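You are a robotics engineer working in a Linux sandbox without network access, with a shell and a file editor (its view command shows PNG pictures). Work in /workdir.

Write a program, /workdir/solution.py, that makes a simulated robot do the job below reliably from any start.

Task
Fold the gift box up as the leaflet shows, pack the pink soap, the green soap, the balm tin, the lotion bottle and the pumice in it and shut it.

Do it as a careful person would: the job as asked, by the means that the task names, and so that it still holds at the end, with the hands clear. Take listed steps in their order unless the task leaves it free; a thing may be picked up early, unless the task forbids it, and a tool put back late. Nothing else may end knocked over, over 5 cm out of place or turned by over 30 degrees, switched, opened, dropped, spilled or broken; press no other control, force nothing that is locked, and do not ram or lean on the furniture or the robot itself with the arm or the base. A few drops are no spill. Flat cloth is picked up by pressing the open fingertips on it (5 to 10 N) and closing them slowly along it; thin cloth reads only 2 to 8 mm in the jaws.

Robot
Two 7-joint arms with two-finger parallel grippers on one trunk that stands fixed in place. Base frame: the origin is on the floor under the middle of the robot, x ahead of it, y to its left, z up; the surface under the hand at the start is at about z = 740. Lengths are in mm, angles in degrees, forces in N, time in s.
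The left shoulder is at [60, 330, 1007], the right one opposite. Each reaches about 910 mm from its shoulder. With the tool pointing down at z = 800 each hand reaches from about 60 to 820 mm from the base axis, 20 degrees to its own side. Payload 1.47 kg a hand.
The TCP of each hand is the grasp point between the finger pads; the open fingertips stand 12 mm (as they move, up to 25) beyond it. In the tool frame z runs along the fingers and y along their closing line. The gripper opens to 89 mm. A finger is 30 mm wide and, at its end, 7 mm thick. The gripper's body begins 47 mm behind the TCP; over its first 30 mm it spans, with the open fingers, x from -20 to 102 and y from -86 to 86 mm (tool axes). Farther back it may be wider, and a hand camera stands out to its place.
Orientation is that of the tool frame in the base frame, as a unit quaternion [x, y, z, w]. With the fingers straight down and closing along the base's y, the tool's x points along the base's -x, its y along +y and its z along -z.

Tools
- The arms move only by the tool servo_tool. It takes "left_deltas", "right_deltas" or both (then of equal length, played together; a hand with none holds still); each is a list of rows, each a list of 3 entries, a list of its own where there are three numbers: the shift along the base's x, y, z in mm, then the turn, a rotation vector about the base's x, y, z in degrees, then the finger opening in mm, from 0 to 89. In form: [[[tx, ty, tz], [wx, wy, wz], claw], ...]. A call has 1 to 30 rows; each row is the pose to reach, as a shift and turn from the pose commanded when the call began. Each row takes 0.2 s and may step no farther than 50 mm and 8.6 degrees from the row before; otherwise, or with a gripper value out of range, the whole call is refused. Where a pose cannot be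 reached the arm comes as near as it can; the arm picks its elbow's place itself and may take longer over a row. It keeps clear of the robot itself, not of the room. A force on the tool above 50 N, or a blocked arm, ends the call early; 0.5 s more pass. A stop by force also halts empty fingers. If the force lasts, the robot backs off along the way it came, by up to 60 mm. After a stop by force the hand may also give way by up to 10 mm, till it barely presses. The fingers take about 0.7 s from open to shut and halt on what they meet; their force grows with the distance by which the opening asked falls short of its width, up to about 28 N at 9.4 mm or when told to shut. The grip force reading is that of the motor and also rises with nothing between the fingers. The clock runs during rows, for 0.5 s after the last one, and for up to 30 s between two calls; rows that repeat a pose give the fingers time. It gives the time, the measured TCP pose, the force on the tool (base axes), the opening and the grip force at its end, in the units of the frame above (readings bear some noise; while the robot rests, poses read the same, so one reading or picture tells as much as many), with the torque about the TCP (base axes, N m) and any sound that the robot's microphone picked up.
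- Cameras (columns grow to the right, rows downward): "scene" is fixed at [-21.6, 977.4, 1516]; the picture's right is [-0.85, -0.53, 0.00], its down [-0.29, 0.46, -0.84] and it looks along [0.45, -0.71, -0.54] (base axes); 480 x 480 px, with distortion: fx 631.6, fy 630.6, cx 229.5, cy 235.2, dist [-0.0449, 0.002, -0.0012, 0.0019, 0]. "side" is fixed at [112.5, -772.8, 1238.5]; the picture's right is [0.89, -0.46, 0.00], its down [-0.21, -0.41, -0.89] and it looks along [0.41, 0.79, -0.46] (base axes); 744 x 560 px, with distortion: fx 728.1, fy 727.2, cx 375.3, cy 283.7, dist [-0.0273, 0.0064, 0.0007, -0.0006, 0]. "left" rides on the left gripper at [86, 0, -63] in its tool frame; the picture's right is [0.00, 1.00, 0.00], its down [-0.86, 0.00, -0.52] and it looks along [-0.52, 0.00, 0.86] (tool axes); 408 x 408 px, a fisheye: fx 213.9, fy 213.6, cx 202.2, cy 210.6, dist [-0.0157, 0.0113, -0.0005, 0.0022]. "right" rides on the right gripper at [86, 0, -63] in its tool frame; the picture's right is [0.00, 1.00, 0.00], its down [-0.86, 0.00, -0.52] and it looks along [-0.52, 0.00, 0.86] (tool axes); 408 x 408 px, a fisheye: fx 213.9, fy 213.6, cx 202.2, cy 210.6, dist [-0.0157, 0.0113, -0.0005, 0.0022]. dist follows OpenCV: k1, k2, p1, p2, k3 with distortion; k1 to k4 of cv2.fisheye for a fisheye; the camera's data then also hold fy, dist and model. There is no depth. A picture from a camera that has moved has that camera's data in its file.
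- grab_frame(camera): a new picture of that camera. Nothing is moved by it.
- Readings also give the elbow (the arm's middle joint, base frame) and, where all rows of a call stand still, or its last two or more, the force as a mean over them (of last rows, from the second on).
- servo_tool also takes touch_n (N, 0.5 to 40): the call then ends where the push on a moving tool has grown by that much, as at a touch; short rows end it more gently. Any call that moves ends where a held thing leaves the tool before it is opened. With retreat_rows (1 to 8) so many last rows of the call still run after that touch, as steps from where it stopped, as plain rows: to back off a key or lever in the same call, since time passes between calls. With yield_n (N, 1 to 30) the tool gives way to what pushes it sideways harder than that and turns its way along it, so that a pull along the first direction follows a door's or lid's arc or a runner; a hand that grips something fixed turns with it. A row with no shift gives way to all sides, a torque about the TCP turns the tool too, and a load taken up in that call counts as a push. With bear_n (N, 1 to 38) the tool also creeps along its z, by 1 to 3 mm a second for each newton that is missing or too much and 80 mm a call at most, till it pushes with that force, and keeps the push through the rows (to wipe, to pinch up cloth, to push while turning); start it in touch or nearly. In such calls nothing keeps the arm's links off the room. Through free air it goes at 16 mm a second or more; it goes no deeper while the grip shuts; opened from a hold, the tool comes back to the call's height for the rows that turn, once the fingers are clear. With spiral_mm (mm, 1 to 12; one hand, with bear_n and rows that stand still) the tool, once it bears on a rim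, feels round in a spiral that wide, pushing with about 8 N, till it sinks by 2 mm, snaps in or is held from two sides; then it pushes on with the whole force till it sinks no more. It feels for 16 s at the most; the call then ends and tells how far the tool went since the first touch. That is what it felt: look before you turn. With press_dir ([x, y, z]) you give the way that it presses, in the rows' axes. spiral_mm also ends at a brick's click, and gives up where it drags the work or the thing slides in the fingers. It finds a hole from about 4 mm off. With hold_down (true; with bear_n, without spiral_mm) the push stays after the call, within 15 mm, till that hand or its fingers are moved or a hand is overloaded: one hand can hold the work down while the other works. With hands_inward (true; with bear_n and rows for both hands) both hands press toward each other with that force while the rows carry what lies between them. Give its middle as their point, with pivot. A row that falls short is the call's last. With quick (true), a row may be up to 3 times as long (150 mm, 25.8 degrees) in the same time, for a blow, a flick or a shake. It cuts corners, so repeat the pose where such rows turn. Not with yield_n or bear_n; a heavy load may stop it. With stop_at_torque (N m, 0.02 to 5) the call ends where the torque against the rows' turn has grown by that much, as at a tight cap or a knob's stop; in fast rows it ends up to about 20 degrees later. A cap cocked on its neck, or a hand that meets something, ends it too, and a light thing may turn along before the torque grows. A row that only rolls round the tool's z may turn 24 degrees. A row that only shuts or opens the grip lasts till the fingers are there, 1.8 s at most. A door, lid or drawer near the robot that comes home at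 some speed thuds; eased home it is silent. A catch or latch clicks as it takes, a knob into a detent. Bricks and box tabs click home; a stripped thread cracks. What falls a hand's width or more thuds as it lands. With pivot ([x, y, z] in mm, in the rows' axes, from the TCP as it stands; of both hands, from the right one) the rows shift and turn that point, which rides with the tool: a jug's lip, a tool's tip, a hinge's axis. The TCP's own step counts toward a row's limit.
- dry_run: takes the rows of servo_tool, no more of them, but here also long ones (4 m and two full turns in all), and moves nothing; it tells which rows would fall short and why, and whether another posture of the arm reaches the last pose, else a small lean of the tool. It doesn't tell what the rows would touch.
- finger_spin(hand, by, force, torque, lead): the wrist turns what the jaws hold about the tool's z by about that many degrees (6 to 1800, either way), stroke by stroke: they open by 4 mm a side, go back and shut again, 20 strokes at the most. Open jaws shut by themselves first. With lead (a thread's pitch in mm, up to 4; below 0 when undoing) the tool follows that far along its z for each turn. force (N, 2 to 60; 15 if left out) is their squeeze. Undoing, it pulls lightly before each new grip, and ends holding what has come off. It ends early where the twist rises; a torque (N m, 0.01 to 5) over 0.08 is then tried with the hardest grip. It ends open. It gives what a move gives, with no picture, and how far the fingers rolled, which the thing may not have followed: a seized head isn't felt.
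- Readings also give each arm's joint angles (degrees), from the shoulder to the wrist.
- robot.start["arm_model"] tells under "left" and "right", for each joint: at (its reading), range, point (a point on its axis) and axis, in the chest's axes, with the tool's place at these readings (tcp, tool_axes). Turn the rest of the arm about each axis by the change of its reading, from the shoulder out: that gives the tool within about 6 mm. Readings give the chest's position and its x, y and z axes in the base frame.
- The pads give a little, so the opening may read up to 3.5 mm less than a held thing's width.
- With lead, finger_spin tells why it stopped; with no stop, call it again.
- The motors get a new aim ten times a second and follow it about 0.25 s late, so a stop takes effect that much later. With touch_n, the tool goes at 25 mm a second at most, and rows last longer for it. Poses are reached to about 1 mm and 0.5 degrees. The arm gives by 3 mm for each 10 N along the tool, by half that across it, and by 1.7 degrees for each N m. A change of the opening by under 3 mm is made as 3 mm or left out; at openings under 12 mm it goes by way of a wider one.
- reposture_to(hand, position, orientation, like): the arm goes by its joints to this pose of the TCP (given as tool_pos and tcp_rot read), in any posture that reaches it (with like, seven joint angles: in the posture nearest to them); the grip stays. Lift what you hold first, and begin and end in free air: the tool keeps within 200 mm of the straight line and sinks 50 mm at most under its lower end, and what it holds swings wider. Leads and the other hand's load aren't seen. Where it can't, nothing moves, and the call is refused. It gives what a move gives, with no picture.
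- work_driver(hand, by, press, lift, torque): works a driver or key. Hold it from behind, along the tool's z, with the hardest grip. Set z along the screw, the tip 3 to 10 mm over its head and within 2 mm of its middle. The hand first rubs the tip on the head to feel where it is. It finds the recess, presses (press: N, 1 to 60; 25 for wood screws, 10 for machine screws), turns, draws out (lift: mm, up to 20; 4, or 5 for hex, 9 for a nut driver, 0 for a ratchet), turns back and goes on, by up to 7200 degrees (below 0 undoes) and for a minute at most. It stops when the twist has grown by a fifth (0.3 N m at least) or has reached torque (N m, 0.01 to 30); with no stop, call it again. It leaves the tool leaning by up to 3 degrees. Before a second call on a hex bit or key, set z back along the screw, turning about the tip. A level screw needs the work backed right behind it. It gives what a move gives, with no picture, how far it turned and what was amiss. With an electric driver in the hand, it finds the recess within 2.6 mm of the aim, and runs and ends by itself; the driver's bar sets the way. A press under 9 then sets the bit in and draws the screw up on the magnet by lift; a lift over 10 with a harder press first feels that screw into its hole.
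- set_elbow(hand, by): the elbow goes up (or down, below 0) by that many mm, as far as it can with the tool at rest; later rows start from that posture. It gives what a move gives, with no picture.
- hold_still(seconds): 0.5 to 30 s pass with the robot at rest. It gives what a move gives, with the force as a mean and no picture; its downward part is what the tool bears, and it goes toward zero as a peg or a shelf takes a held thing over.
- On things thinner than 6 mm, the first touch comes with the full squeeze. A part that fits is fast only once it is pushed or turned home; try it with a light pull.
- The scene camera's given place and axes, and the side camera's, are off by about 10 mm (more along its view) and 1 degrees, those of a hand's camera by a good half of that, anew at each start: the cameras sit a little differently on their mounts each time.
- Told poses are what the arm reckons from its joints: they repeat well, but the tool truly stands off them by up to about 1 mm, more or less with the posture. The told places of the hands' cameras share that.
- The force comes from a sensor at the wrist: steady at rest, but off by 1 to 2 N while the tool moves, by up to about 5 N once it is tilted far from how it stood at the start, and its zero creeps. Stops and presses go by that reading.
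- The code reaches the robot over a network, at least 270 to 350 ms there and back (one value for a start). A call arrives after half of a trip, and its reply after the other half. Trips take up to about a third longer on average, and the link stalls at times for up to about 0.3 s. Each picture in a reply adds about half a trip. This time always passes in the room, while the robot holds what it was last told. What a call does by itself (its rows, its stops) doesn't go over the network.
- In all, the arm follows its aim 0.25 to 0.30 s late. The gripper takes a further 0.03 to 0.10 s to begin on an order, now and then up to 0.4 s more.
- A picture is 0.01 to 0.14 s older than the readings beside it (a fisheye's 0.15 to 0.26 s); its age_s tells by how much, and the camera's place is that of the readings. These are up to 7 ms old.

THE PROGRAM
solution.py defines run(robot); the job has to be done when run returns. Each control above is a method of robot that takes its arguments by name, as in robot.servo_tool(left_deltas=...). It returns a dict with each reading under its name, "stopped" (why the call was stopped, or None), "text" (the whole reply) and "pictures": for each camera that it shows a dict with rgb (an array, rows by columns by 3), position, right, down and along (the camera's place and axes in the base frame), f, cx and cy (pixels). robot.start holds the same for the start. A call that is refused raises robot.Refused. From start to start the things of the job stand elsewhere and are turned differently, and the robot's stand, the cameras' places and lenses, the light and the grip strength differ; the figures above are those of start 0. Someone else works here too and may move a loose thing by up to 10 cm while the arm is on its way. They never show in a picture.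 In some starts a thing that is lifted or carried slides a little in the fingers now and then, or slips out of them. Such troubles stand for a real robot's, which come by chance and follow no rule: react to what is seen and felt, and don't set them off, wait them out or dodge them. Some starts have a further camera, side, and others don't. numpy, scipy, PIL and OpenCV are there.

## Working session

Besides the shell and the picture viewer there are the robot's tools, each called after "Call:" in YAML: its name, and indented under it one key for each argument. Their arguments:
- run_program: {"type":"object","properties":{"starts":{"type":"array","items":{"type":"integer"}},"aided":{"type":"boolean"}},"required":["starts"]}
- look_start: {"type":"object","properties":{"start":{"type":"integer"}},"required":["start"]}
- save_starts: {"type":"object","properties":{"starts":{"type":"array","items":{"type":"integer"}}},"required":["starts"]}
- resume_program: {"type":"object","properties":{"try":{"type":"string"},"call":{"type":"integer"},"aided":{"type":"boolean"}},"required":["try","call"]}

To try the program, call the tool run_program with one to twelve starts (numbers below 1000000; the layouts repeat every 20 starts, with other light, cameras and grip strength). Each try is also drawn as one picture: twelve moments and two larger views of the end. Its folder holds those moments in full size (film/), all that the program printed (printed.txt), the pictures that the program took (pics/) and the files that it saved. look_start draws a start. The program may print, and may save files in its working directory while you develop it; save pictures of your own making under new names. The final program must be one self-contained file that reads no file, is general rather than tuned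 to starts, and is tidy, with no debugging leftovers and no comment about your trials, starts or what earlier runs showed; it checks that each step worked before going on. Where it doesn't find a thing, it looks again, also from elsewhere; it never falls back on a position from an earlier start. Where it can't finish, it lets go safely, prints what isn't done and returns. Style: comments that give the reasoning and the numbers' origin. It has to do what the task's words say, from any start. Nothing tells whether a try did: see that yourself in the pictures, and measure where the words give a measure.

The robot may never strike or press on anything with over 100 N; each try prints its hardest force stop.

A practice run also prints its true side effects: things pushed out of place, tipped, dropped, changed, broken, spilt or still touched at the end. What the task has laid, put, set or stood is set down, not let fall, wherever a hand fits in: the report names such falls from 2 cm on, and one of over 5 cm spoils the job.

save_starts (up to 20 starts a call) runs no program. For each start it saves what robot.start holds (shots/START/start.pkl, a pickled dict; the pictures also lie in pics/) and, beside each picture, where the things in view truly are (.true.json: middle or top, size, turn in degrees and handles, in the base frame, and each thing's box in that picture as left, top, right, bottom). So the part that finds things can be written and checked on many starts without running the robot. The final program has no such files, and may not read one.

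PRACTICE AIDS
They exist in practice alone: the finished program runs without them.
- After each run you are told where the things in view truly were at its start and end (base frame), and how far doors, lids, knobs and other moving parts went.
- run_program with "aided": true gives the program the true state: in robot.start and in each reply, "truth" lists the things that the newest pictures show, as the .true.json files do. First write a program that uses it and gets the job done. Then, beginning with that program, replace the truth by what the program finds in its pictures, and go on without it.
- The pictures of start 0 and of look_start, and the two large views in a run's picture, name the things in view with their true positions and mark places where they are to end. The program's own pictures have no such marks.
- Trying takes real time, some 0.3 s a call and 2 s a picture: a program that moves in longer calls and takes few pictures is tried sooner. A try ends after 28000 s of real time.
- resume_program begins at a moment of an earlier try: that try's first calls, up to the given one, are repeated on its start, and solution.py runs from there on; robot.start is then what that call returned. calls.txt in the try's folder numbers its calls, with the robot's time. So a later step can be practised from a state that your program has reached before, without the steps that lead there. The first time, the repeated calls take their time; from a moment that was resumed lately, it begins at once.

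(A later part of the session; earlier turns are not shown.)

```bash
cd /workdir; sed -n 45,175p dev/prim.py | cut -c1-260; grep -n "front\|FRONT" dev/e[1-9].py dev/e1[0-8].py | cut -c1-250 | head -20
```

```text
def raise_edge(g,h,b,hinge,out,L,push,to=42,az=None,half=15.):
    n=b.dir(out); R=b.ori(out if az is None else az); H=b.at(*hinge)
    P=lambda r,z:tcp(H+n*(r+half)+Z*z,R)
    def log(tag): g.say(f'{tag} r {(tip(g,h)-H)@n-half:.1f} z {tip(g,h)[2]-TABLE:.1f} Fn {(g.F(h)-F0)@n:.1f}',h)
    travel(g,h,H+n*(L+half+7)+Z*9,R); F0=g.F(h)
    r=g.by(h,-Z*13,touch_n=2.5,step=2.5); z0=tip(g,h)[2]-TABLE
    log('table')
    g.play({h:[(P(L+6,z0-0.6),R,0),(P(L-6,z0-0.6),R,0)]},step=2.5); log('edge')
    p=g.cmd[h][0]
    way=[(p,R,0)]*3+[(p+n*L*(cosd(t)-1)+Z*L*sind(t),R,0) for t in np.arange(2,to+1,2)]
    g.play({h:way},bear_n=push,press_dir=(-n).tolist()); log('arc'); g.angles()
    return P
def wait(g,s):
    g.last=g.r.hold_still(seconds=s); g.note(g.last); g.n+=1
def arc(P,r,a,b,w=0):
    return [(P(r*cosd(t)+1.3*sind(t),1.3+r*sind(t)-1.3*cosd(t)),None,w) for t in np.linspace(a,b,int(abs(b-a)/9)+2)]
def overfold(g,h,b,hinge,out,L,final,hold_s=(),az=None,first=True):
    n=b.dir(out); R=b.ori(out if az is None else az); H=b.at(*hinge)
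    P=lambda r,z:tcp(H+n*(r+15)+Z*z,R); r=0.72*L
    way=[(P(L+6,L*0.8),R,0),(P(L+6,6),R,0),(P(L*0.85,7),R,0),(P(L*0.68,L*0.35),R,0)] if first else []
    g.play({h:way+arc(P,r,55 if first else 45,final)},step=10); g.say('over',h); g.angles()
    for s in hold_s: wait(g,s)
    g.play({h:arc(P,r,final,40)}); g.angles('let go')
def fold_ear(g,h,b,sx,sy,final):
    H=b.at(sx*96.5,-69.6 if sy<0 else 72,14); R=b.ori(0 if sx>0 else 180)
    def P(a,gap=0):
        d=-sx*sind(a)*b.X+sy*cosd(a)*b.Y; n=sx*cosd(a)*b.X+sy*sind(a)*b.Y
        return H+d*34+n*(15+gap)
    travel(g,h,P(0,30),R,z=75)
    g.play({h:[(tcp(P(a),R),R,0) for a in np.linspace(0,final,14)]},step=10); g.say('ear',h); g.angles()
    g.play({h:[(tcp(P(a),R),R,0) for a in np.linspace(final,50,8)]}); g.angles('let go')
def fold_flap(g,h,b,hinge,out,L,final,dwell=0,push=12,half=15.,az=None,part=None,lean=0,toward=0,rr=0.72,back=True,slow=(3,8,13,18,24,32,45),near=False):
    n=b.dir(out); tg=np.cross(Z,n); R=b.ori(out if az is None else az,lean,toward); H=b.at(*hinge)
    P=lambda r,z:tcp(H+n*(r+half)+Z*z,R)
    def log(tag):
        t=tip(g,h); F=g.F(h)-F0
        print(f'  [{g.n}] {tag:6s} r {(t-H)@n-half:5.1f} z {t[2]-TABLE:5.2f} Fn {F@n:5.1f} Fz {F[2]:5.1f} Ft {F@tg:5.1f} ang',[g.T.get(q,{}).get('now') for q in part.split(',')],g.T['gift box']['centre'],g.last['time'])
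    if near: g.go(h,P(L+7,9),R)
    else: travel(g,h,H+n*(L+half+7)+Z*9,R)
    F0=g.F(h)
    g.by(h,-Z*13,touch_n=2.5,step=2.5); z0=tip(g,h)[2]-TABLE; log('table')
    for attempt in range(4):
        g.play({h:[(P(L+6,z0-0.4),R,0),(P(L-4,z0-0.4),R,0)]},step=2.5); log('edge')
        for i in range(4):
            F=g.F(h)-F0; miss=push-(F@n-0.5*max(0,F[2]))
            if miss<2: break
            g.by(h,-n*min(4,miss/2),step=2); log('more')
        p=g.cmd[h][0].copy(); t0=0; ok=True
        for t1 in slow:
            g.play({h:[(p+n*L*(cosd(t)-1)+Z*L*sind(t),R,0) for t in np.linspace(t0,t1,4)[1:]]}); log(f'up {t1}')
            F=g.F(h)-F0; t0=t1
            if F@n<0.25*push: ok=False; break
            p+=-n*np.clip((push-F@n)/2.5,-1.5,2)+tg*np.clip(F@tg/5,-1,1)
        if ok: break
        if attempt==1: raise Exception('no lift')
        g.go(h,P(L+6,tip(g,h)[2]-TABLE),R)
    r=rr*L
    g.play({h:[(P(1.3,r),R,0)]+arc(P,r,90,final)},step=7); log('over')
    if dwell: wait(g,dwell)
    if back: g.play({h:arc(P,r,final,45)}); log('let go'); g.angles()
    return P
def state(g,b,h,tag,parts):
    F=g.F(h); print(f'  [{g.n}] {tag} tip',b.local(tip(g,h)),'F',np.array([F@b.X,F@b.Y,F[2]]),'w',g.last[h+'_width'],' '.join(f"{k}={g.T[k]['now']}" for k in parts if k in g.T),g.T['gift box']['centre'],[l for l in g.last['text'].split('\n') if 'sound' in l or
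FRONT=['front wall','wall top','inner wall','left side','right side','left front ear','right front ear']
def drag(g,h,b,goal,x,y,az,z=22):
    R=b.ori(az); d=wrap(goal.yaw-b.yaw)
    travel(g,h,b.at(x,y,z),R,36,z=90)
    p=g.cmd[h][0]
    g.go(h,p,R,0); g.say('pinch',h); g.angles()
    q=goal.at(x,y); q[2]=p[2]+1
    g.go(h,q,goal.ori(az),0,step=15,ang=4); g.say('dragged',h); g.angles()
    g.go(h,None,None,30); g.by(h,Z*70); g.angles()
BACK=['back wall','lid','lid flap','left lid wing','right lid wing','left back ear','right back ear','left side','right side']
def state(g,b,h,tag,parts):
    F=g.F(h); print(f'  [{g.n}] {tag} tip',b.local(tip(g,h)),'F',np.array([F@b.X,F@b.Y,F[2]]),' '.join(f"{''.join(w[0] for w in k.split())}={g.T[k]['now']}" for k in parts if k in g.T),g.T['gift box']['centre'],g.T['gift box']['tilt'])
def refold(g,h,b,sx,final):
    sy=1; H=b.at(sx*96.5,72,14); R=b.ori(0 if sx>0 else 180)
    def P(a,gap=0):
        d=-sx*sind(a)*b.X+sy*cosd(a)*b.Y; n=sx*cosd(a)*b.X+sy*sind(a)*b.Y
        return H+d*34+n*(15+gap)
    travel(g,h,P(45),R,z=90)
    g.play({h:[(tcp(P(a),R),R,0) for a in np.linspace(45,final,12)]},step=9); state(g,b,h,'ear',BACK); wait(g,2)
    g.play({h:[(tcp(P(a),R),R,0) for a in np.linspace(final,60,8)]},step=9); state(g,b,h,'let go',BACK); g.by(h,Z*100)
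def pack(g,h,b,name,x,y,az,width):
    t=g.T[name]; c=np.array(t['centre']); arm=math.degrees(math.atan2(c[1]-SH[h][1],c[0]-SH[h][0]))
    a=min((t['yaw'],t['yaw']+180),key=lambda a:abs(wrap(a-arm-70)))
    R=ori(a); w=width+24
    travel(g,h,np.r_[c[:2],752],R,w,z=110); F0=g.F(h)
    g.go(h,None,None,width-10); g.say('grip '+name,h)
    g.by(h,Z*100); print('   weight',g.F(h)-F0,g.T[name]['centre'])
    R=b.ori(az); p=g.cmd[h][0]; q=tcp(b.at(x,y,18),R,width)
    g.play({h:[(np.r_[q[:2],p[2]],R,None),(q+Z*40,R,None),(q+Z*15,R,None),(q,R,None)]}); state(g,b,h,'over',[])
    g.by(h,-Z*16,touch_n=3,step=3); state(g,b,h,'down',[]); g.say('',h)
    g.go(h,None,None,width+6); state(g,b,h,'open',[]); g.by(h,Z*100); g.sync(h)
    print('   ',name,b.local(g.T[name]['centre']),g.T[name]['yaw'],g.T[name]['tilt'],g.T['gift box']['centre'],g.T['gift box']['yaw'])
dev/e5.py:3:    def still(h,n,**kw): g.play({h:[(None,None,None)]*n},**kw); state(g,b,h,str(kw)[:30],FRONT)
dev/e5.py:6:        g.play({h:[(tcp(b.at(X,Y,z),R),R,0) for Y,z in L]},step=step); state(g,b,h,L[-1],FRONT)
dev/e5.py:12:    g.play({'left':[(tcp(b.at(0,48,75),R0),R0,0),(tcp(b.at(-85,40,85),RL),RL,0),(tcp(b.at(-85,-70,85),RL),RL,0),(tcp(b.at(-78,-70,64),RL),RL,0)]},step=25); state(g,b,'left','above',FRONT)
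dev/e5.py:13:    g.by('left',-Z*12,touch_n=3,step=3); state(g,b,'left','touch',FRONT)
dev/e5.py:15:        still('left',8,bear_n=f,press_dir=[0,0,-1]); print(g.extra()); state(g,b,h,'worker',FRONT)
dev/e5.py:17:    release(g,'left',30); state(g,b,h,'presser off',FRONT)
dev/e5.py:18:    g.sync(h); g.by(h,Z*4); g.by(h,b.Y*25+Z*10); state(g,b,h,'off',FRONT)
```

```bash
cd /workdir; cat dev/e5.py dev/e4.py dev/e3.py | cut -c1-300; grep -ln "inner wall" runs/*/printed.txt | head -30; cat dev/base1.py | cut -c1-260 | tail -40
```

```text
def run(robot):
    g=Rig(robot); h='right'; g.look('right'); b=truebox(g); R=b.ori(-90)
    def still(h,n,**kw): g.play({h:[(None,None,None)]*n},**kw); state(g,b,h,str(kw)[:30],FRONT)
    X=25
    def go(L,step=5):
        g.play({h:[(tcp(b.at(X,Y,z),R),R,0) for Y,z in L]},step=step); state(g,b,h,L[-1],FRONT)
    go([(-91,59),(-75,64),(-55,71),(-36,62),(-22,55)])
    go([(-25,37),(-30,29)],3); go([(-37,23),(-44,18),(-50,15)],3); go([(-54,11),(-58,9)],2)
    still(h,8,bear_n=10,press_dir=(-b.Y).tolist())
    still(h,12,bear_n=20,press_dir=[0,0,-1],hold_down=True)
    g.sync('left'); RL=b.ori(90,35,180); R0=g.cmd['left'][1]
    g.play({'left':[(tcp(b.at(0,48,75),R0),R0,0),(tcp(b.at(-85,40,85),RL),RL,0),(tcp(b.at(-85,-70,85),RL),RL,0),(tcp(b.at(-78,-70,64),RL),RL,0)]},step=25); state(g,b,'left','above',FRONT)
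    g.by('left',-Z*12,touch_n=3,step=3); state(g,b,'left','touch',FRONT)
    for f in (12,20,30):
        still('left',8,bear_n=f,press_dir=[0,0,-1]); print(g.extra()); state(g,b,h,'worker',FRONT)
    g.look('side'); g.look('scene'); g.look('right')
    release(g,'left',30); state(g,b,h,'presser off',FRONT)
    g.sync(h); g.by(h,Z*4); g.by(h,b.Y*25+Z*10); state(g,b,h,'off',FRONT)
    g.look('right')
def run(robot):
    g=Rig(robot); h='left'; b=Box((436,160),-58); part='left side'; L=47.8; half=15
    n=b.dir(180); H=b.at(-96.5,0); F0=0
    def log(tag):
        p,Rm=g.pose(h); t=tip(g,h); F=g.F(h)-F0
        print(f'  {tag:6s} r {(t-H)@n-half:5.1f} z {t[2]-TABLE:5.2f} Fn {F@n:5.1f} Fz {F[2]:5.1f} Ft {F@np.cross(Z,n):5.1f} tilt {math.degrees(math.asin(-Rm[:,2]@n)):5.2f} {math.degrees(math.asin(-Rm[:,2]@np.cross(Z,n))):5.2f} ang',g.T.get(part,{}).get('now'),g.T['gift box']['centre'],g.last[h+'_joi
    p,R=g.cmd[h]; log('start')
    g.play({h:[(p,R,0)]*3+[(p+n*L*(cosd(t)-1)+Z*L*sind(t),R,0) for t in np.arange(2,42.1,2)]},bear_n=11,press_dir=(-n).tolist()); log('arc')
    g.look('left'); g.look('scene'); log('end')
def run(robot):
    g=Rig(robot); g.look('side'); b=truebox(g)
    hold(g,'right',b,10,0,0,15,0)
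    b=truebox(g); h='left'
    raise_edge(g,h,b,(-96.5,0),180,47.8,11)
    overfold(g,h,b,(-96.5,0),180,47.8,132,(10,))
    fold_ear(g,'left',b,-1,-1,155)
    fold_ear(g,'left',b,-1,1,155)
    travel(g,'left',b.at(-170,0,130),b.ori(180))
    g.look('side');g.angles()
runs/021_start0/printed.txt
runs/022_start0/printed.txt
runs/023_start0/printed.txt
runs/024_start0/printed.txt
runs/025_start0/printed.txt
runs/026_start0/printed.txt
runs/027_start0/printed.txt
runs/028_start0/printed.txt
runs/029_start0/printed.txt
runs/045_start0/printed.txt
runs/045_start1/printed.txt
runs/045_start2/printed.txt
runs/045_start3/printed.txt
        for d in D.values(): d+= [d[-1]]*(n-len(d))
        i=0
        while i<n:
            m=min(30,n-i)
            for h,d in D.items():
                for k in range(m):
                    if np.linalg.norm(rvec(d[i+k][1]@s.cmd[h][1].T))>160: m=k; break
            a={h+'_deltas':[[(p-s.cmd[h][0]).tolist(),rvec(R@s.cmd[h][1].T).tolist(),float(c)] for p,R,c in d[i:i+m]] for h,d in D.items()}
            s.last=s.r.servo_tool(**a,**kw); s.note(s.last); i+=m; s.n+=1
            if s.extra(): print('   ~',s.n,s.extra())
            bad=bool(s.last['stopped']) or 'out of reach' in s.last['text']
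            for h,d in D.items():
                s.cmd[h]=d[i-1][:2]; s.claw[h]=d[i-1][2]
                if bad or 'bear_n' in kw: s.sync(h)
            if bad:
                if 'touch_n' not in kw or not s.last['stopped']: print('!!',s.last['stopped'],s.extra())
                break
        return s.last
    def posture(s,h,p,R):
        sg=1 if h=='left' else -1; w=p-R[:,2]*240
        a=math.degrees(math.atan2(w[1]-SH[h][1],w[0]-SH[h][0]))
        return s.arm[h].ik(p,R,[-sg*a,20,0,90,0,70,sg*wrap(split(R)[0]-a)])
    def fly(s,h,p,R):
        p=np.asarray(p,float); q,e=s.posture(h,p,R)
        if e>1: print('!! ik',h,p,q,e)
        s.last=s.r.reposture_to(hand=h,position=p.tolist(),orientation=Rot.from_matrix(R).as_quat().tolist(),like=q.tolist()); s.n+=1
        s.sync(h); s.note(s.last)
    def extra(s):
        return [l for l in s.last['text'].split('\n') if not l.startswith(('left_','right_','chest','time','stopped','stops so')) and 'joints allow' not in l]
    def go(s,h,p=None,R=None,claw=None,**kw): return s.play({h:[(p,R,claw)]},**kw)
    def by(s,h,d,**kw): return s.go(h,s.cmd[h][0]+d,**kw)
    def say(s,tag,h):
        L=s.last; p,R=s.pose(h)
        print(f"[{s.n}]",tag,h,'t',L['time'],'p',p,'err',p-s.cmd[h][0],'F',L[h+'_contact_force'],'w',L[h+'_width'],L[h+'_gripper_force'],(L['stopped'] or '')[:40])
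    def look(s,c):
        r=s.r.grab_frame(camera=c); s.note(r); s.n+=1; return r['pictures'][c]
    def box(s):
        t=s.T['gift box']; return np.array([t['centre'][0],t['centre'][1],740.]),t['yaw']
    def angles(s,tag=''):
        print('   ',tag,' '.join(f"{''.join(w[0] for w in k.split())}={t['now']}" for k,t in s.T.items() if 'now' in t and abs(t['now'])>0.5),s.T['gift box']['centre'],s.T['gift box']['yaw'],s.T['gift box']['tilt'])
```

```bash
cd /workdir; for r in 021 022 023 024 025 026 027 028; do echo == $r; ls runs/${r}_start0 | tr '\n' ' '; echo; cut -c1-230 runs/${r}_start0/printed.txt | tail -22; done | head -150
```

```text
== 021
calls.txt film film.png pics printed.txt solution.py 
  [21] edge   r  99.7 z  0.30 Fn   5.2 Fz   5.2 Ft   0.6 ang 2.3 [438.0, 158.0, 741.0] 235.5
  [22] more   r  99.7 z  0.30 Fn  10.8 Fz   8.4 Ft   2.3 ang 2.3 [438.0, 158.0, 741.0] 236.8
  [23] more   r  99.6 z  0.40 Fn  12.5 Fz   9.4 Ft   2.7 ang 2.3 [438.0, 158.0, 741.0] 237.8
  [24] up 2   r  99.4 z  1.30 Fn   8.9 Fz   0.6 Ft   0.6 ang 2.7 [438.0, 158.0, 741.0] 239.2
  [25] up 5   r  98.8 z  6.60 Fn   8.2 Fz   0.9 Ft   0.7 ang 4.3 [438.0, 158.0, 741.0] 240.6
  [26] up 10  r  97.2 z 15.60 Fn   9.1 Fz   1.5 Ft   1.0 ang 6.5 [438.0, 158.0, 741.0] 242.1
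  [27] up 15  r  94.6 z 24.80 Fn   8.5 Fz   2.1 Ft  -0.6 ang 9.4 [438.0, 158.0, 741.0] 243.5
  [28] up 22  r  89.5 z 37.00 Fn   6.6 Fz   1.7 Ft  -0.5 ang 14.1 [438.0, 158.0, 741.0] 244.9
  [29] up 32  r  79.2 z 53.20 Fn   5.4 Fz   1.8 Ft  -0.9 ang 22.7 [438.0, 158.0, 741.0] 246.3
  [30] up 45  r  62.3 z 71.70 Fn   3.9 Fz   1.9 Ft  -0.4 ang 37.0 [438.0, 158.0, 741.0] 247.8
  [31] over   r   1.9 z 84.40 Fn   1.8 Fz  -0.2 Ft   0.6 ang 82.4 [438.0, 158.0, 741.0] 250.8
     {'right side': 72.6, 'right front ear': 86.9, 'right back ear': 70.6, 'left front ear': 86.9, 'front wall': 82.4, 'left side': 72.5, 'left back ear': 79.8, 'wall top': 10.2, 'inner wall': 5.3} [438.0, 158.0, 741.0] -58.0 0
  [34] up tip [ -0.1 -91.3  84.4] F [ 1.4 -1.5 -0.6] {'front wall': 82.4, 'wall top': 10.1, 'inner wall': 5.3, 'left side': 72.5, 'right side': 72.6, 'left front ear': 86.9, 'right front ear': 86.9} [438.0, 158.0, 741.0]
  [35] 10 tip [ -0.6 -84.5  85.9] F [ 1.1 -1.1  0.2] {'front wall': 86.9, 'wall top': 9.9, 'inner wall': 5.1, 'left side': 72.5, 'right side': 72.6, 'left front ear': 88.5, 'right front ear': 88.5} [438.0, 158.0, 741.0]
  [36] 20 tip [ -0.7 -78.1  85.3] F [ 1.5 -1.6  1.2] {'front wall': 91.5, 'wall top': 9.8, 'inner wall': 5.1, 'left side': 72.5, 'right side': 72.6, 'left front ear': 93.7, 'right front ear': 93.7} [438.0, 158.0, 741.0]
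  [37] 30 tip [ -0.7 -72.3  82.3] F [-0.1 -1.7  2. ] {'front wall': 94.7, 'wall top': 12.0, 'inner wall': 6.3, 'left side': 72.5, 'right side': 72.6, 'left front ear': 105.1, 'right front ear': 105.3} [438.0, 158.0, 741.0]
  [38] 40 tip [ -0.3 -66.2  79.7] F [ 1.  -2.4  3.8] {'front wall': 96.2, 'wall top': 16.2, 'inner wall': 9.6, 'left side': 72.5, 'right side': 72.2, 'left front ear': 112.0, 'right front ear': 111.6} [439.0, 158.0, 741.0]
  [39] 50 tip [ -0.5 -60.8  76.9] F [ 0.8 -1.8  5.8] {'front wall': 98.2, 'wall top': 20.2, 'inner wall': 12.0, 'left side': 72.5, 'right side': 70.5, 'left front ear': 120.1, 'right front ear': 119.6} [439.0, 158.0, 741.0]
  [40] 60 tip [ -0.7 -56.3  71.8] F [ 0.7 -0.8  6.4] {'front wall': 99.5, 'wall top': 28.8, 'inner wall': 12.2, 'left side': 72.5, 'right side': 68.4, 'left front ear': 123.5, 'right front ear': 122.5} [439.0, 158.0, 741.0]
  [41] 70 tip [ -0.7 -52.6  67.3] F [ 0.5 -0.2  7. ] {'front wall': 100.0, 'wall top': 37.9, 'inner wall': 12.2, 'left side': 72.5, 'right side': 67.0, 'left front ear': 123.3, 'right front ear': 122.1} [439.0, 158.0, 741.0]
  [42] 80 tip [ -0.6 -49.4  62.8] F [0.8 0.8 9.1] {'front wall': 100.9, 'wall top': 45.5, 'inner wall': 12.2, 'left side': 72.5, 'right side': 68.5, 'left front ear': 129.9, 'right front ear': 129.7} [439.0, 158.0, 741.0]
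  [43] 90 tip [ -0.8 -47.5  59.2] F [ 2.1 -0.2 13.6] {'front wall': 101.7, 'wall top': 50.8, 'inner wall': 12.2, 'left side': 72.5, 'right side': 70.9, 'left front ear': 136.3, 'right front ear': 136.2} [439.0, 158.0, 741.0]
== 022
calls.txt film film.png pics printed.txt solution.py 
  [38] more   r  33.8 z 34.20 Fn  -0.1 Fz   0.2 Ft  -0.3 ang [-0.0, 6.5, 44.3] [441.0, 159.0, 741.0] 269.1
   ~ 39 ['stops so far: 1, the hardest at 65 N']
  [39] more   r  30.3 z 34.20 Fn  -0.1 Fz   0.1 Ft  -0.3 ang [-0.0, 6.5, 44.3] [441.0, 159.0, 741.0] 270.5
   ~ 40 ['stops so far: 1, the hardest at 65 N']
  [40] up 3   r  30.2 z 36.40 Fn   0.1 Fz  -0.1 Ft  -0.3 ang [-0.0, 6.5, 44.3] [441.0, 159.0, 741.0] 271.9
   ~ 41 ['stops so far: 1, the hardest at 65 N']
   ~ 42 ['stops so far: 1, the hardest at 65 N']
  [42] edge   r  45.9 z 34.20 Fn   0.1 Fz  -0.1 Ft  -0.6 ang [-0.0, 6.5, 44.3] [441.0, 159.0, 741.0] 275.0
   ~ 43 ['stops so far: 1, the hardest at 65 N']
  [43] more   r  41.8 z 34.10 Fn  -0.3 Fz  -0.1 Ft  -0.4 ang [-0.0, 6.5, 44.3] [441.0, 159.0, 741.0] 276.4
   ~ 44 ['stops so far: 1, the hardest at 65 N']
  [44] more   r  38.1 z 34.20 Fn   0.0 Fz   0.1 Ft  -0.1 ang [-0.0, 6.5, 44.3] [441.0, 159.0, 741.0] 277.8
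   ~ 45 ['stops so far: 1, the hardest at 65 N']
  [45] more   r  33.6 z 34.00 Fn  -0.2 Fz   0.2 Ft  -0.3 ang [-0.0, 6.5, 44.3] [441.0, 159.0, 741.0] 279.3
   ~ 46 ['stops so far: 1, the hardest at 65 N']
  [46] more   r  30.3 z 34.20 Fn   0.2 Fz  -0.1 Ft  -0.5 ang [-0.0, 6.5, 44.3] [441.0, 159.0, 741.0] 280.7
   ~ 47 ['stops so far: 1, the hardest at 65 N']
  [47] up 3   r  30.2 z 36.40 Fn  -0.2 Fz   0.0 Ft  -0.1 ang [-0.0, 6.5, 44.3] [441.0, 159.0, 741.0] 282.1
   ~ 48 ['stops so far: 1, the hardest at 65 N']
   ~ 49 ['stops so far: 1, the hardest at 65 N']
  [49] over   r   2.2 z 37.30 Fn  -0.5 Fz  -0.2 Ft  -0.4 ang [-0.0, 6.6, 44.3] [441.0, 159.0, 741.0] 286.1
  [49] up tip [ -1.  -91.6  37.3] F [ 0.7  0.6 -0.3] w 0.0 front wall=-0.0 wall top=6.6 inner wall=44.3 left side=72.5 right side=77.7 left front ear=81.3 right front ear=70.7 [441.0, 159.0, 741.0] []
== 023
calls.txt film film.png pics printed.txt solution.py 
  [3] table  r  63.8 z  0.40 Fn   0.6 Fz   0.2 Ft   0.4 ang [0.3, 13.8, 66.1] [440.0, 159.0, 741.0] 239.6
  [4] edge   r  56.6 z  0.30 Fn  11.8 Fz   7.6 Ft   2.5 ang [0.3, 16.2, 75.5] [440.0, 159.0, 741.0] 241.4
  [5] more   r  56.5 z  0.40 Fn  15.9 Fz   9.9 Ft   3.5 ang [0.3, 16.7, 75.5] [440.0, 159.0, 741.0] 242.4
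  [6] up 3   r  56.2 z  0.50 Fn  10.9 Fz   1.7 Ft   1.2 ang [0.3, 16.8, 75.5] [440.0, 159.0, 741.0] 243.9
  [7] up 8   r  55.8 z  4.30 Fn  11.4 Fz   0.1 Ft  -0.2 ang [4.2, 16.8, 71.7] [440.0, 159.0, 741.0] 245.3
  [8] up 13  r  54.9 z  9.50 Fn  11.4 Fz   0.1 Ft  -0.5 ang [9.5, 16.8, 68.2] [440.0, 159.0, 741.0] 246.7
  [9] up 18  r  53.2 z 14.30 Fn  11.4 Fz  -0.1 Ft   0.2 ang [14.6, 16.8, 68.2] [440.0, 159.0, 741.0] 248.1
  [10] up 24  r  50.7 z 19.80 Fn  11.5 Fz   1.5 Ft  -0.0 ang [20.8, 17.0, 67.5] [440.0, 159.0, 741.0] 249.6
  [11] up 32  r  46.3 z 28.00 Fn  13.2 Fz   4.4 Ft   1.3 ang [30.5, 17.0, 63.2] [441.0, 159.0, 741.0] 251.0
  [12] up 45  r  35.2 z 40.00 Fn   6.6 Fz   3.1 Ft   0.2 ang [48.6, 16.5, 58.1] [441.0, 160.0, 741.0] 252.4
  [13] over   r   2.2 z 34.60 Fn   2.3 Fz  -1.3 Ft  -0.7 ang [88.6, 11.0, 53.5] [441.0, 160.0, 741.0] 254.7
  [13] up tip [  0.2 -91.6  34.6] F [ 0.1 -2.7 -1.1] w 0.0 front wall=88.6 wall top=11.0 inner wall=53.5 left side=72.5 right side=72.8 left front ear=95.3 right front ear=94.9 [441.0, 160.0, 741.0] []
== 024
calls.txt film film.png pics printed.txt solution.py 
  [2] (-91, 59) tip [ -0.1 -89.7  60.3] F [ 1.3 -1.3  0.5] w 0.0 front wall=84.9 wall top=11.3 inner wall=51.8 right side=74.0 left front ear=89.0 right front ear=87.9 [441.0, 159.0, 741.0] []
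  [3] (-75, 64) tip [ -0.3 -74.   65.1] F [ 0.8 -1.6  1.7] w 0.0 front wall=87.9 wall top=13.3 inner wall=54.8 right side=74.8 left front ear=94.5 right front ear=92.7 [441.0, 159.0, 741.0] []
  [4] (-55, 71) tip [  0.  -53.5  72.6] F [0.8 0.1 1.7] w 0.0 front wall=81.5 wall top=14.4 inner wall=64.3 right side=75.3 left front ear=88.4 right front ear=87.0 [441.0, 159.0, 741.0] []
  [5] (-52, 63) tip [  0.1 -48.4  68.2] F [1.9 0.7 6.5] w 0.0 front wall=85.4 wall top=13.4 inner wall=67.5 right side=75.5 left front ear=94.1 right front ear=91.6 [440.0, 159.0, 741.0] []
  [6] (-50, 57) tip [ -0.1 -45.4  64.5] F [1.9 1.3 7.9] w 0.0 front wall=87.7 wall top=12.5 inner wall=70.7 right side=76.1 left front ear=97.7 right front ear=94.9 [440.0, 159.0, 741.0] []
  [7] (-36, 56) tip [ -0.9 -35.   58.2] F [ 0.7 -1.5  3.4] w 0.0 front wall=92.7 wall top=14.7 inner wall=71.8 right side=78.2 left front ear=105.5 right front ear=102.6 [440.0, 159.0, 741.0] []
  [8] (-22, 55) tip [  0.2 -20.8  56.9] F [ 0.8 -1.   1.7] w 0.0 front wall=90.9 wall top=16.3 inner wall=74.1 right side=78.7 left front ear=102.1 right front ear=92.8 [440.0, 159.0, 741.0] []
  [9] (-23, 46) tip [  0.3 -20.5  54.5] F [ 2.6 -2.7 10.6] w 0.0 front wall=91.2 wall top=16.4 inner wall=77.0 right side=79.0 left front ear=102.5 right front ear=93.1 [440.0, 159.0, 741.0] []
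  [10] (-25, 37) tip [  0.1 -20.5  51.5] F [ 4.7 -3.2 19.2] w 0.0 front wall=91.2 wall top=17.3 inner wall=80.2 right side=79.6 left front ear=102.6 right front ear=93.3 [440.0, 159.0, 741.0] []
  [14] (-30, 29) tip [ -0.1 -23.7  39.8] F [ 1.9  2.3 12.1] w 0.0 front wall=90.6 wall top=18.9 inner wall=98.6 right side=81.7 left front ear=91.7 right front ear=91.6 [440.0, 159.0, 741.0] []
  [15] (-37, 23) tip [ -0.1 -27.8  34.7] F [ 0.8  6.8 11.8] w 0.0 front wall=88.9 wall top=23.8 inner wall=104.1 right side=82.9 left front ear=89.4 right front ear=89.4 [440.0, 159.0, 741.0] []
  [16] (-44, 18) tip [ -0.2 -31.6  29.7] F [-0.6 12.8 10.6] w 0.0 front wall=89.0 wall top=28.3 inner wall=109.0 right side=84.1 left front ear=89.4 right front ear=89.4 [440.0, 159.0, 741.0] []
  [17] (-50, 15) tip [  0.5 -37.6  26.9] F [-0.7 12.6  9.8] w 0.0 front wall=89.2 wall top=33.0 inner wall=113.2 right side=85.2 left front ear=89.4 right front ear=89.4 [439.0, 158.0, 741.0] []
== 025
calls.txt film film.png pics printed.txt solution.py 
  [2] (-54, 11) tip [  0.3 -46.6  17.3] F [-0.2  7.   5.4] w 0.0 front wall=90.2 wall top=48.8 inner wall=121.0 right side=87.2 left front ear=89.7 right front ear=89.7 [439.0, 158.0, 741.0] []
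  [3] (-58, 9) tip [  0.5 -50.5  14.7] F [0.9 6.6 4.1] w 0.0 front wall=90.6 wall top=54.2 inner wall=122.4 right side=87.6 left front ear=90.0 right front ear=90.0 [439.0, 158.0, 741.0] []
  [4] (-62, 8) tip [  0.6 -52.1  13.9] F [-0.5 12.8  2.4] w 0.0 front wall=90.6 wall top=57.1 inner wall=121.5 right side=87.7 left front ear=90.0 right front ear=90.0 [438.0, 158.0, 741.0] []
  [5] (-66, 8) tip [  1.2 -54.5  13.8] F [-0.6 15.5  1.6] w 0.0 front wall=90.6 wall top=57.8 inner wall=120.9 right side=87.8 left front ear=89.9 right front ear=89.9 [437.0, 156.0, 741.0] []
  [6] (-70, 8) tip [  1.9 -57.2  13.9] F [-0.6 19.1 -0.4] w 0.0 front wall=90.6 wall top=58.0 inner wall=120.8 right side=87.8 left front ear=89.9 right front ear=89.9 [434.0, 155.0, 741.0] []
  [10] off tip [  0.2 -38.5  16.4] F [0.8 0.9 1.6] w 0.0 front wall=88.2 wall top=46.6 inner wall=104.8 left side=87.3 right side=87.9 left front ear=89.4 right front ear=89.4 [434.0, 154.0, 741.0] []
== 026
calls.txt film film.png pics printed.txt solution.py 
  [2] (-20, 25) tip [ -0.6 -21.   24.1] F [0.9 0.1 0. ] w 0.0 front wall=51.9 wall top=31.5 inner wall=72.1 left side=87.3 right side=81.4 left front ear=82.8 right front ear=80.7 [434.0, 154.0, 741.0] []
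  [3] (-20, 70) tip [ -0.8 -20.6  69.9] F [ 1.1 -0.1  0. ] w 0.0 front wall=51.3 wall top=31.5 inner wall=71.3 left side=87.3 right side=80.3 left front ear=81.5 right front ear=79.7 [434.0, 154.0, 741.0] []
  [4] (-72, 70) tip [  0.1 -72.4  69.7] F [0.9 0.3 0.2] w 0.0 front wall=51.3 wall top=31.5 inner wall=71.3 left side=87.3 right side=80.3 left front ear=81.5 right front ear=79.7 [434.0, 154.0, 741.0] []
  [5] (-72, 58) tip [  0.1 -68.5  63.5] F [1.7 0.7 9.1] w 0.0 front wall=53.5 wall top=31.6 inner wall=75.2 left side=87.3 right side=79.6 left front ear=86.3 right front ear=79.9 [434.0, 154.0, 741.0] []
  [6] bear 10 tip [  0.  -68.   62.9] F [1.7 1.1 9.8] w 0.0 front wall=53.7 wall top=31.6 inner wall=75.9 left side=87.3 right side=79.9 left front ear=87.1 right front ear=80.4 [434.0, 154.0, 741.0] []
[]
  [7] bear 20 tip [  0.  -64.3  60.5] F [ 3.6  3.7 18.6] w 0.0 front wall=57.0 wall top=31.4 inner wall=77.6 left side=87.3 right side=80.6 left front ear=92.6 right front ear=85.3 [434.0, 154.0, 741.0] []
[]
  [8] bear 30 tip [ -0.2 -64.6  50.4] F [ 6.2 -0.7 28.1] w 0.0 front wall=55.1 wall top=32.3 inner wall=90.3 left side=87.3 right side=90.3 left front ear=96.1 right front ear=89.6 [434.0, 155.0, 741.0] []
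[]
  [12] (-72, 70) tip [ -0.3 -79.6  52.5] F [1.5 0.7 1.7] w 0.0 front wall=52.7 wall top=32.3 inner wall=89.3 left side=87.3 right side=89.4 left front ear=88.8 right front ear=86.9 [434.0, 155.0, 741.0] []
== 027
calls.txt film film.png pics printed.txt solution.py 
  [1] start tip [  0.7 -50.4  14.6] F [0.9 6.6 4.1] w 0.0 front wall=90.6 wall top=54.9 inner wall=122.1 right side=87.6 left front ear=90.0 right front ear=90.0 [439.0, 158.0, 741.0] []
  [2] {'bear_n': 10, 'press_dir': [- tip [  0.7 -52.1  14. ] F [0.3 9.4 2.2] w 0.0 front wall=90.6 wall top=57.9 inner wall=120.9 right side=87.8 left front ear=90.0 right front ear=90.0 [438.0, 158.0, 741.0] []
  [3] {'bear_n': 20, 'press_dir': [0 tip [  0.5 -51.9   3.2] F [ 3.9  0.8 19.6] w 0.0 front wall=90.6 wall top=57.9 inner wall=120.6 right side=87.9 left front ear=90.0 right front ear=90.0 [438.0, 158.0, 741.0] []
  [4] holder off tip [  0.4 -51.8   3.2] F [ 4.3  0.4 19.9] w 0.0 front wall=90.6 wall top=57.9 inner wall=120.6 right side=87.9 left front ear=90.0 right front ear=90.0 [438.0, 158.0, 741.0] []
!! stopped in row 7 (right hand): the force on the tool passed its limit at 50 N (the readings are from after the stop) (hand on the other arm); the commanded pose is now the measured one []
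  [5] above tip [-51.2 -27.5  81.2] F [ 0.3 -0.4 -0.4] w 0.0 front wall=51.8 wall top=30.9 inner wall=72.3 left side=77.6 right side=81.3 left front ear=82.7 right front ear=80.6 [404.0, 149.0, 741.0] []
  [6] touch tip [-50.1 -27.   77.9] F [-0.6 -0.6  0.5] w 0.0 front wall=51.3 wall top=30.9 inner wall=71.2 left side=76.4 right side=80.3 left front ear=81.5 right front ear=79.7 [404.0, 149.0, 741.0] []
  [7] {'bear_n': 12, 'press_dir': [0 tip [-47.5 -23.7  74.1] F [-1.6 -0.5 11.4] w 0.0 front wall=51.3 wall top=30.9 inner wall=71.2 left side=76.4 right side=80.3 left front ear=81.5 right front ear=79.7 [404.0, 149.0, 741.0] []
[]
  [7] worker tip [ -8.4 -58.    3.5] F [ 0.5  2.7 -0.2] w 0.0 front wall=51.3 wall top=30.9 inner wall=71.2 left side=76.4 right side=80.3 left front ear=81.5 right front ear=79.7 [404.0, 149.0, 741.0] []
  [8] {'bear_n': 20, 'press_dir': [0 tip [-50.3 -27.5  47.4] F [-2.6 -0.5  1.1] w 0.0 front wall=51.2 wall top=30.9 inner wall=71.2 left side=76.4 right side=80.3 left front ear=81.5 right front ear=79.7 [404.0, 149.0, 741.0] []
[]
  [8] worker tip [ -7.7 -57.8   3.9] F [3.1 0.2 0.4] w 0.0 front wall=51.2 wall top=30.9 inner wall=71.2 left side=76.4 right side=80.3 left front ear=81.5 right front ear=79.7 [404.0, 149.0, 741.0] []
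  [9] {'bear_n': 30, 'press_dir': [0 tip [-49.3 -27.2   6.3] F [-5.9 -7.  21.6] w 0.0 front wall=51.1 wall top=30.9 inner wall=70.9 left side=71.2 right side=80.3 left front ear=81.5 right front ear=79.6 [405.0, 148.0, 741.0] []
[]
  [9] worker tip [ -8.5 -58.    4.2] F [0.5 0.3 0. ] w 0.0 front wall=51.1 wall top=30.9 inner wall=70.9 left side=71.2 right side=80.3 left front ear=81.5 right front ear=79.6 [405.0, 148.0, 741.0] []
  [13] presser off tip [ -7.8 -57.4   4.5] F [3.4 0.6 1.2] w 0.0 front wall=51.1 wall top=30.9 inner wall=70.9 left side=71.2 right side=80.3 left front ear=81.5 right front ear=79.6 [405.0, 148.0, 741.0] []
  [14] off tip [ -7.2 -43.1  11. ] F [  8.3 -16.7  -3.4] w 0.0 front wall=51.1 wall top=30.9 inner wall=70.9 left side=71.2 right side=80.3 left front ear=81.5 right front ear=79.6 [405.0, 148.0, 741.0] []
== 028
calls.txt film film.png pics printed.txt solution.py 
  [2] (-22, 55) tip [ 24.4 -21.5  58.6] F [ 0.6 -3.2  6. ] w 0.0 front wall=92.8 wall top=14.7 inner wall=71.2 left side=77.6 right side=77.9 left front ear=95.3 right front ear=102.1 [441.0, 159.0, 741.0] []
  [3] (-30, 29) tip [ 24.5 -20.7  53.6] F [ 5.  -3.1 34.3] w 0.0 front wall=92.7 wall top=17.4 inner wall=75.7 left side=77.6 right side=79.8 left front ear=107.4 right front ear=103.0 [441.0, 159.0, 741.0] []
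  [4] (-50, 15) tip [ 26.  -44.2  18.1] F [0.6 6.1 1.4] w 0.0 front wall=90.5 wall top=36.0 inner wall=128.2 left side=77.6 right side=89.0 left front ear=89.8 right front ear=89.9 [440.0, 159.0, 741.0] []
  [5] (-58, 9) tip [ 25.9 -48.2  16.3] F [0.8 9.2 5.4] w 0.0 front wall=90.7 wall top=44.0 inner wall=126.8 left side=77.6 right side=89.3 left front ear=89.9 right front ear=90.0 [440.0, 159.0, 741.0] []
  [6] {'bear_n': 10, 'press_dir': [- tip [ 25.7 -51.9  14.7] F [0.6 8.6 4. ] w 0.0 front wall=90.7 wall top=53.7 inner wall=123.4 left side=77.6 right side=89.5 left front ear=90.0 right front ear=90.0 [439.0, 159.0, 741.0] []
  [7] {'bear_n': 20, 'press_dir': [0 tip [ 25.7 -52.6   3.1] F [ 4.   1.4 18.7] w 0.0 front wall=90.6 wall top=56.5 inner wall=121.7 left side=77.6 right side=89.5 left front ear=90.0 right front ear=90.0 [439.0, 159.0, 741.0] []
   ~ 8 ["left hand out of reach, approached as far as the arm can: row 15 (row 15: the arm would meet the robot's body; short by 14.0 mm and 0.0 degrees)"]
!! None ["left hand out of reach, approached as far as the arm can: row 15 (row 15: the arm would meet the robot's body; short by 14.0 mm and 0.0 degrees)"]
  [8] above tip [-90.9 -64.1  69.3] F [-0.6 -1.1  0. ] w 0.0 front wall=90.6 wall top=56.7 inner wall=121.4 left side=89.3 right side=89.5 left front ear=90.0 right front ear=90.0 [439.0, 159.0, 741.0] []
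  [9] touch tip [-91.7 -64.1  56.6] F [-1.7 -1.   0.5] w 0.0 front wall=90.6 wall top=56.8 inner wall=121.3 left side=89.3 right side=89.5 left front ear=90.0 right front ear=90.0 [439.0, 159.0, 741.0] []
  [10] {'bear_n': 12, 'press_dir': [0 tip [-92.2 -63.9  55.2] F [-6.9 -3.9 11.2] w 0.0 front wall=90.5 wall top=58.9 inner wall=119.3 left side=89.3 right side=89.5 left front ear=90.0 right front ear=90.0 [439.0, 159.0, 741.0] []
[]
  [10] worker tip [ 25.6 -52.5   3.1] F [ 4.   1.4 18.9] w 0.0 front wall=90.5 wall top=58.9 inner wall=119.3 left side=89.3 right side=89.5 left front ear=90.0 right front ear=90.0 [439.0, 159.0, 741.0] []
  [11] {'bear_n': 20, 'press_dir': [0 tip [-92.2 -63.1  54.1] F [-9.7 -4.1 19. ] w 0.0 front wall=90.5 wall top=68.6 inner wall=110.1 left side=89.1 right side=89.4 left front ear=90.1 right front ear=90.1 [439.0, 159.0, 741.0] []
[]
  [11] worker tip [ 25.6 -52.3   3. ] F [ 3.4  0.8 20.2] w 0.0 front wall=90.5 wall top=68.6 inner wall=110.1 left side=89.1 right side=89.4 left front ear=90.1 right front ear=90.1 [439.0, 159.0, 741.0] []
   ~ 12 ['heard: click, click']
  [12] {'bear_n': 30, 'press_dir': [0 tip [-92.2 -62.3  52.6] F [-12.6  -7.1  29.7] w 0.0 front wall=90.6 wall top=79.9 inner wall=100.0 left side=88.8 right side=88.8 left front ear=90.1 right front ear=90.1 [439.0, 159.0, 741.0]
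['heard: click, click']
  [12] worker tip [ 25.8 -52.2   2.8] F [ 3.5  1.5 19.6] w 0.0 front wall=90.6 wall top=79.9 inner wall=100.0 left side=88.8 right side=88.8 left front ear=90.1 right front ear=90.1 [439.0, 159.0, 741.0] ['heard: click, click']
  [16] presser off tip [ 25.9 -52.2   2.8] F [ 3.7  1.1 19.7] w 0.0 front wall=89.5 wall top=79.4 inner wall=99.6 left side=88.8 right side=88.8 left front ear=89.6 right front ear=89.6 [440.0, 159.0, 741.0] []
  [18] off tip [ 25.4 -34.3   3.4] F [ 1.3  0.1 -0.3] w 0.0 front wall=89.5 wall top=79.4 inner wall=99.6 left side=88.8 right side=88.8 left front ear=89.6 right front ear=89.6 [441.0, 160.0, 741.0] []
```

```bash
cd /workdir; sed -n '/^def run/,$p' runs/022_start0/solution.py | cut -c1-250; head -22 runs/022_start0/printed.txt | cut -c1-200;  sed -n '/^def run/,$p' runs/023_start0/solution.py | cut -c1-250; head -3 runs/023_start0/calls.txt;  head -4 runs/023_start0/printed.txt
```

```text
def run(robot):
    g=Rig(robot); h='right'; g.look('right'); b=truebox(g)
    fold_flap(g,h,b,(0,-121.6),-90,54.4,135,part='front wall,wall top,inner wall',push=12); 
    g.look('scene'); g.look('right')
    b=truebox(g)
    fold_flap(g,h,b,(0,-74.4),-90,48.5,90,part='front wall,wall top,inner wall',push=12,back=False)
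    state(g,b,h,'up',FRONT)
    g.look('side'); g.look('scene'); g.look('right')
  [3] table  r  61.4 z  0.40 Fn   0.3 Fz   0.5 Ft   0.1 ang [0.0, -0.0, -0.0] [437.0, 157.0, 741.0] 212.8
  [4] edge   r  54.3 z  0.30 Fn   8.4 Fz   7.5 Ft   1.8 ang [-0.0, -0.0, -0.0] [437.0, 157.0, 741.0] 214.6
  [5] more   r  54.1 z  0.40 Fn  15.3 Fz  11.0 Ft   1.6 ang [-0.0, -0.0, -0.0] [437.0, 157.0, 741.0] 215.8
  [6] more   r  53.8 z  0.40 Fn  15.4 Fz  10.9 Ft   1.5 ang [-0.0, -0.0, -0.0] [437.0, 157.0, 741.0] 216.9
  [7] more   r  53.4 z  0.60 Fn  17.2 Fz  12.1 Ft   1.9 ang [-0.0, -0.0, -0.0] [437.0, 157.0, 741.0] 217.9
  [8] up 3   r  52.9 z  0.60 Fn  14.0 Fz   3.7 Ft  -0.2 ang [-0.0, -0.0, -0.0] [438.0, 158.0, 741.0] 219.3
  [9] up 8   r  52.3 z  4.10 Fn  11.3 Fz   0.1 Ft  -0.2 ang [1.7, 0.3, 0.1] [438.0, 158.0, 741.0] 220.8
  [10] up 13  r  51.4 z  9.10 Fn  11.0 Fz   1.1 Ft  -0.1 ang [3.0, 2.1, 1.7] [439.0, 158.0, 741.0] 222.2
  [11] up 18  r  50.5 z 13.90 Fn  13.4 Fz   1.3 Ft  -0.3 ang [3.6, 4.2, 3.7] [439.0, 158.0, 741.0] 223.7
  [12] up 24  r  49.0 z 18.40 Fn  12.9 Fz   1.6 Ft   1.2 ang [4.3, 6.2, 5.6] [439.0, 158.0, 741.0] 225.1
  [13] up 32  r  46.6 z 25.80 Fn  14.0 Fz   3.1 Ft   0.1 ang [5.0, 9.9, 9.4] [439.0, 159.0, 741.0] 226.5
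  [14] up 45  r  36.4 z 37.60 Fn  10.2 Fz   4.7 Ft   0.1 ang [0.5, 27.4, 18.5] [440.0, 159.0, 741.0] 227.9
  [15] over   r -24.8 z 29.60 Fn   4.3 Fz   2.2 Ft  -0.2 ang [5.7, 29.8, 112.7] [440.0, 159.0, 741.0] 231.2
  [16] let go r  27.6 z 27.40 Fn   0.4 Fz   0.7 Ft  -0.0 ang [1.2, 13.0, 57.7] [440.0, 159.0, 741.0] 235.2
     {'right back ear': 70.6, 'left back ear': 79.8, 'right side': 77.8, 'left side': 72.5, 'inner wall': 57.7, 'wall top': 13.0, 'left front ear': 81.4, 'front wall': 1.2, 'right front ear': 70.8} [4
   ~ 19 ['stops so far: 1, the hardest at 65 N']
!! stopped in row 8 (right hand): the force on the tool passed its limit at 65 N (the readings are from after the stop); the commanded pose is now the measured one ['stops so far: 1, the hardest at 65
   ~ 20 ['stops so far: 1, the hardest at 65 N']
  [20] table  r  40.9 z 33.41 Fn  -0.2 Fz   0.3 Ft  -0.2 ang [-0.0, 7.1, 52.1] [440.0, 159.0, 741.0] 241.5
   ~ 21 ['stops so far: 1, the hardest at 65 N']
  [21] edge   r  45.9 z 33.40 Fn   0.4 Fz   0.1 Ft  -0.0 ang [-0.0, 6.5, 44.3] [440.0, 159.0, 741.0] 244.3
   ~ 22 ['stops so far: 1, the hardest at 65 N']
def run(robot):
    g=Rig(robot); h='right'; g.look('right'); b=truebox(g)
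    fold_flap(g,h,b,(0,-74.4),-90,55.5,90,part='front wall,wall top,inner wall',push=12,back=False,near=True,rr=0.62)
    state(g,b,h,'up',FRONT)
    g.look('side'); g.look('scene'); g.look('right')
1 2.5 s reposture_to
2 6.7 s reposture_to
3 9.2 s servo_tool
  [3] table  r  63.8 z  0.40 Fn   0.6 Fz   0.2 Ft   0.4 ang [0.3, 13.8, 66.1] [440.0, 159.0, 741.0] 239.6
  [4] edge   r  56.6 z  0.30 Fn  11.8 Fz   7.6 Ft   2.5 ang [0.3, 16.2, 75.5] [440.0, 159.0, 741.0] 241.4
  [5] more   r  56.5 z  0.40 Fn  15.9 Fz   9.9 Ft   3.5 ang [0.3, 16.7, 75.5] [440.0, 159.0, 741.0] 242.4
  [6] up 3   r  56.2 z  0.50 Fn  10.9 Fz   1.7 Ft   1.2 ang [0.3, 16.8, 75.5] [440.0, 159.0, 741.0] 243.9
```

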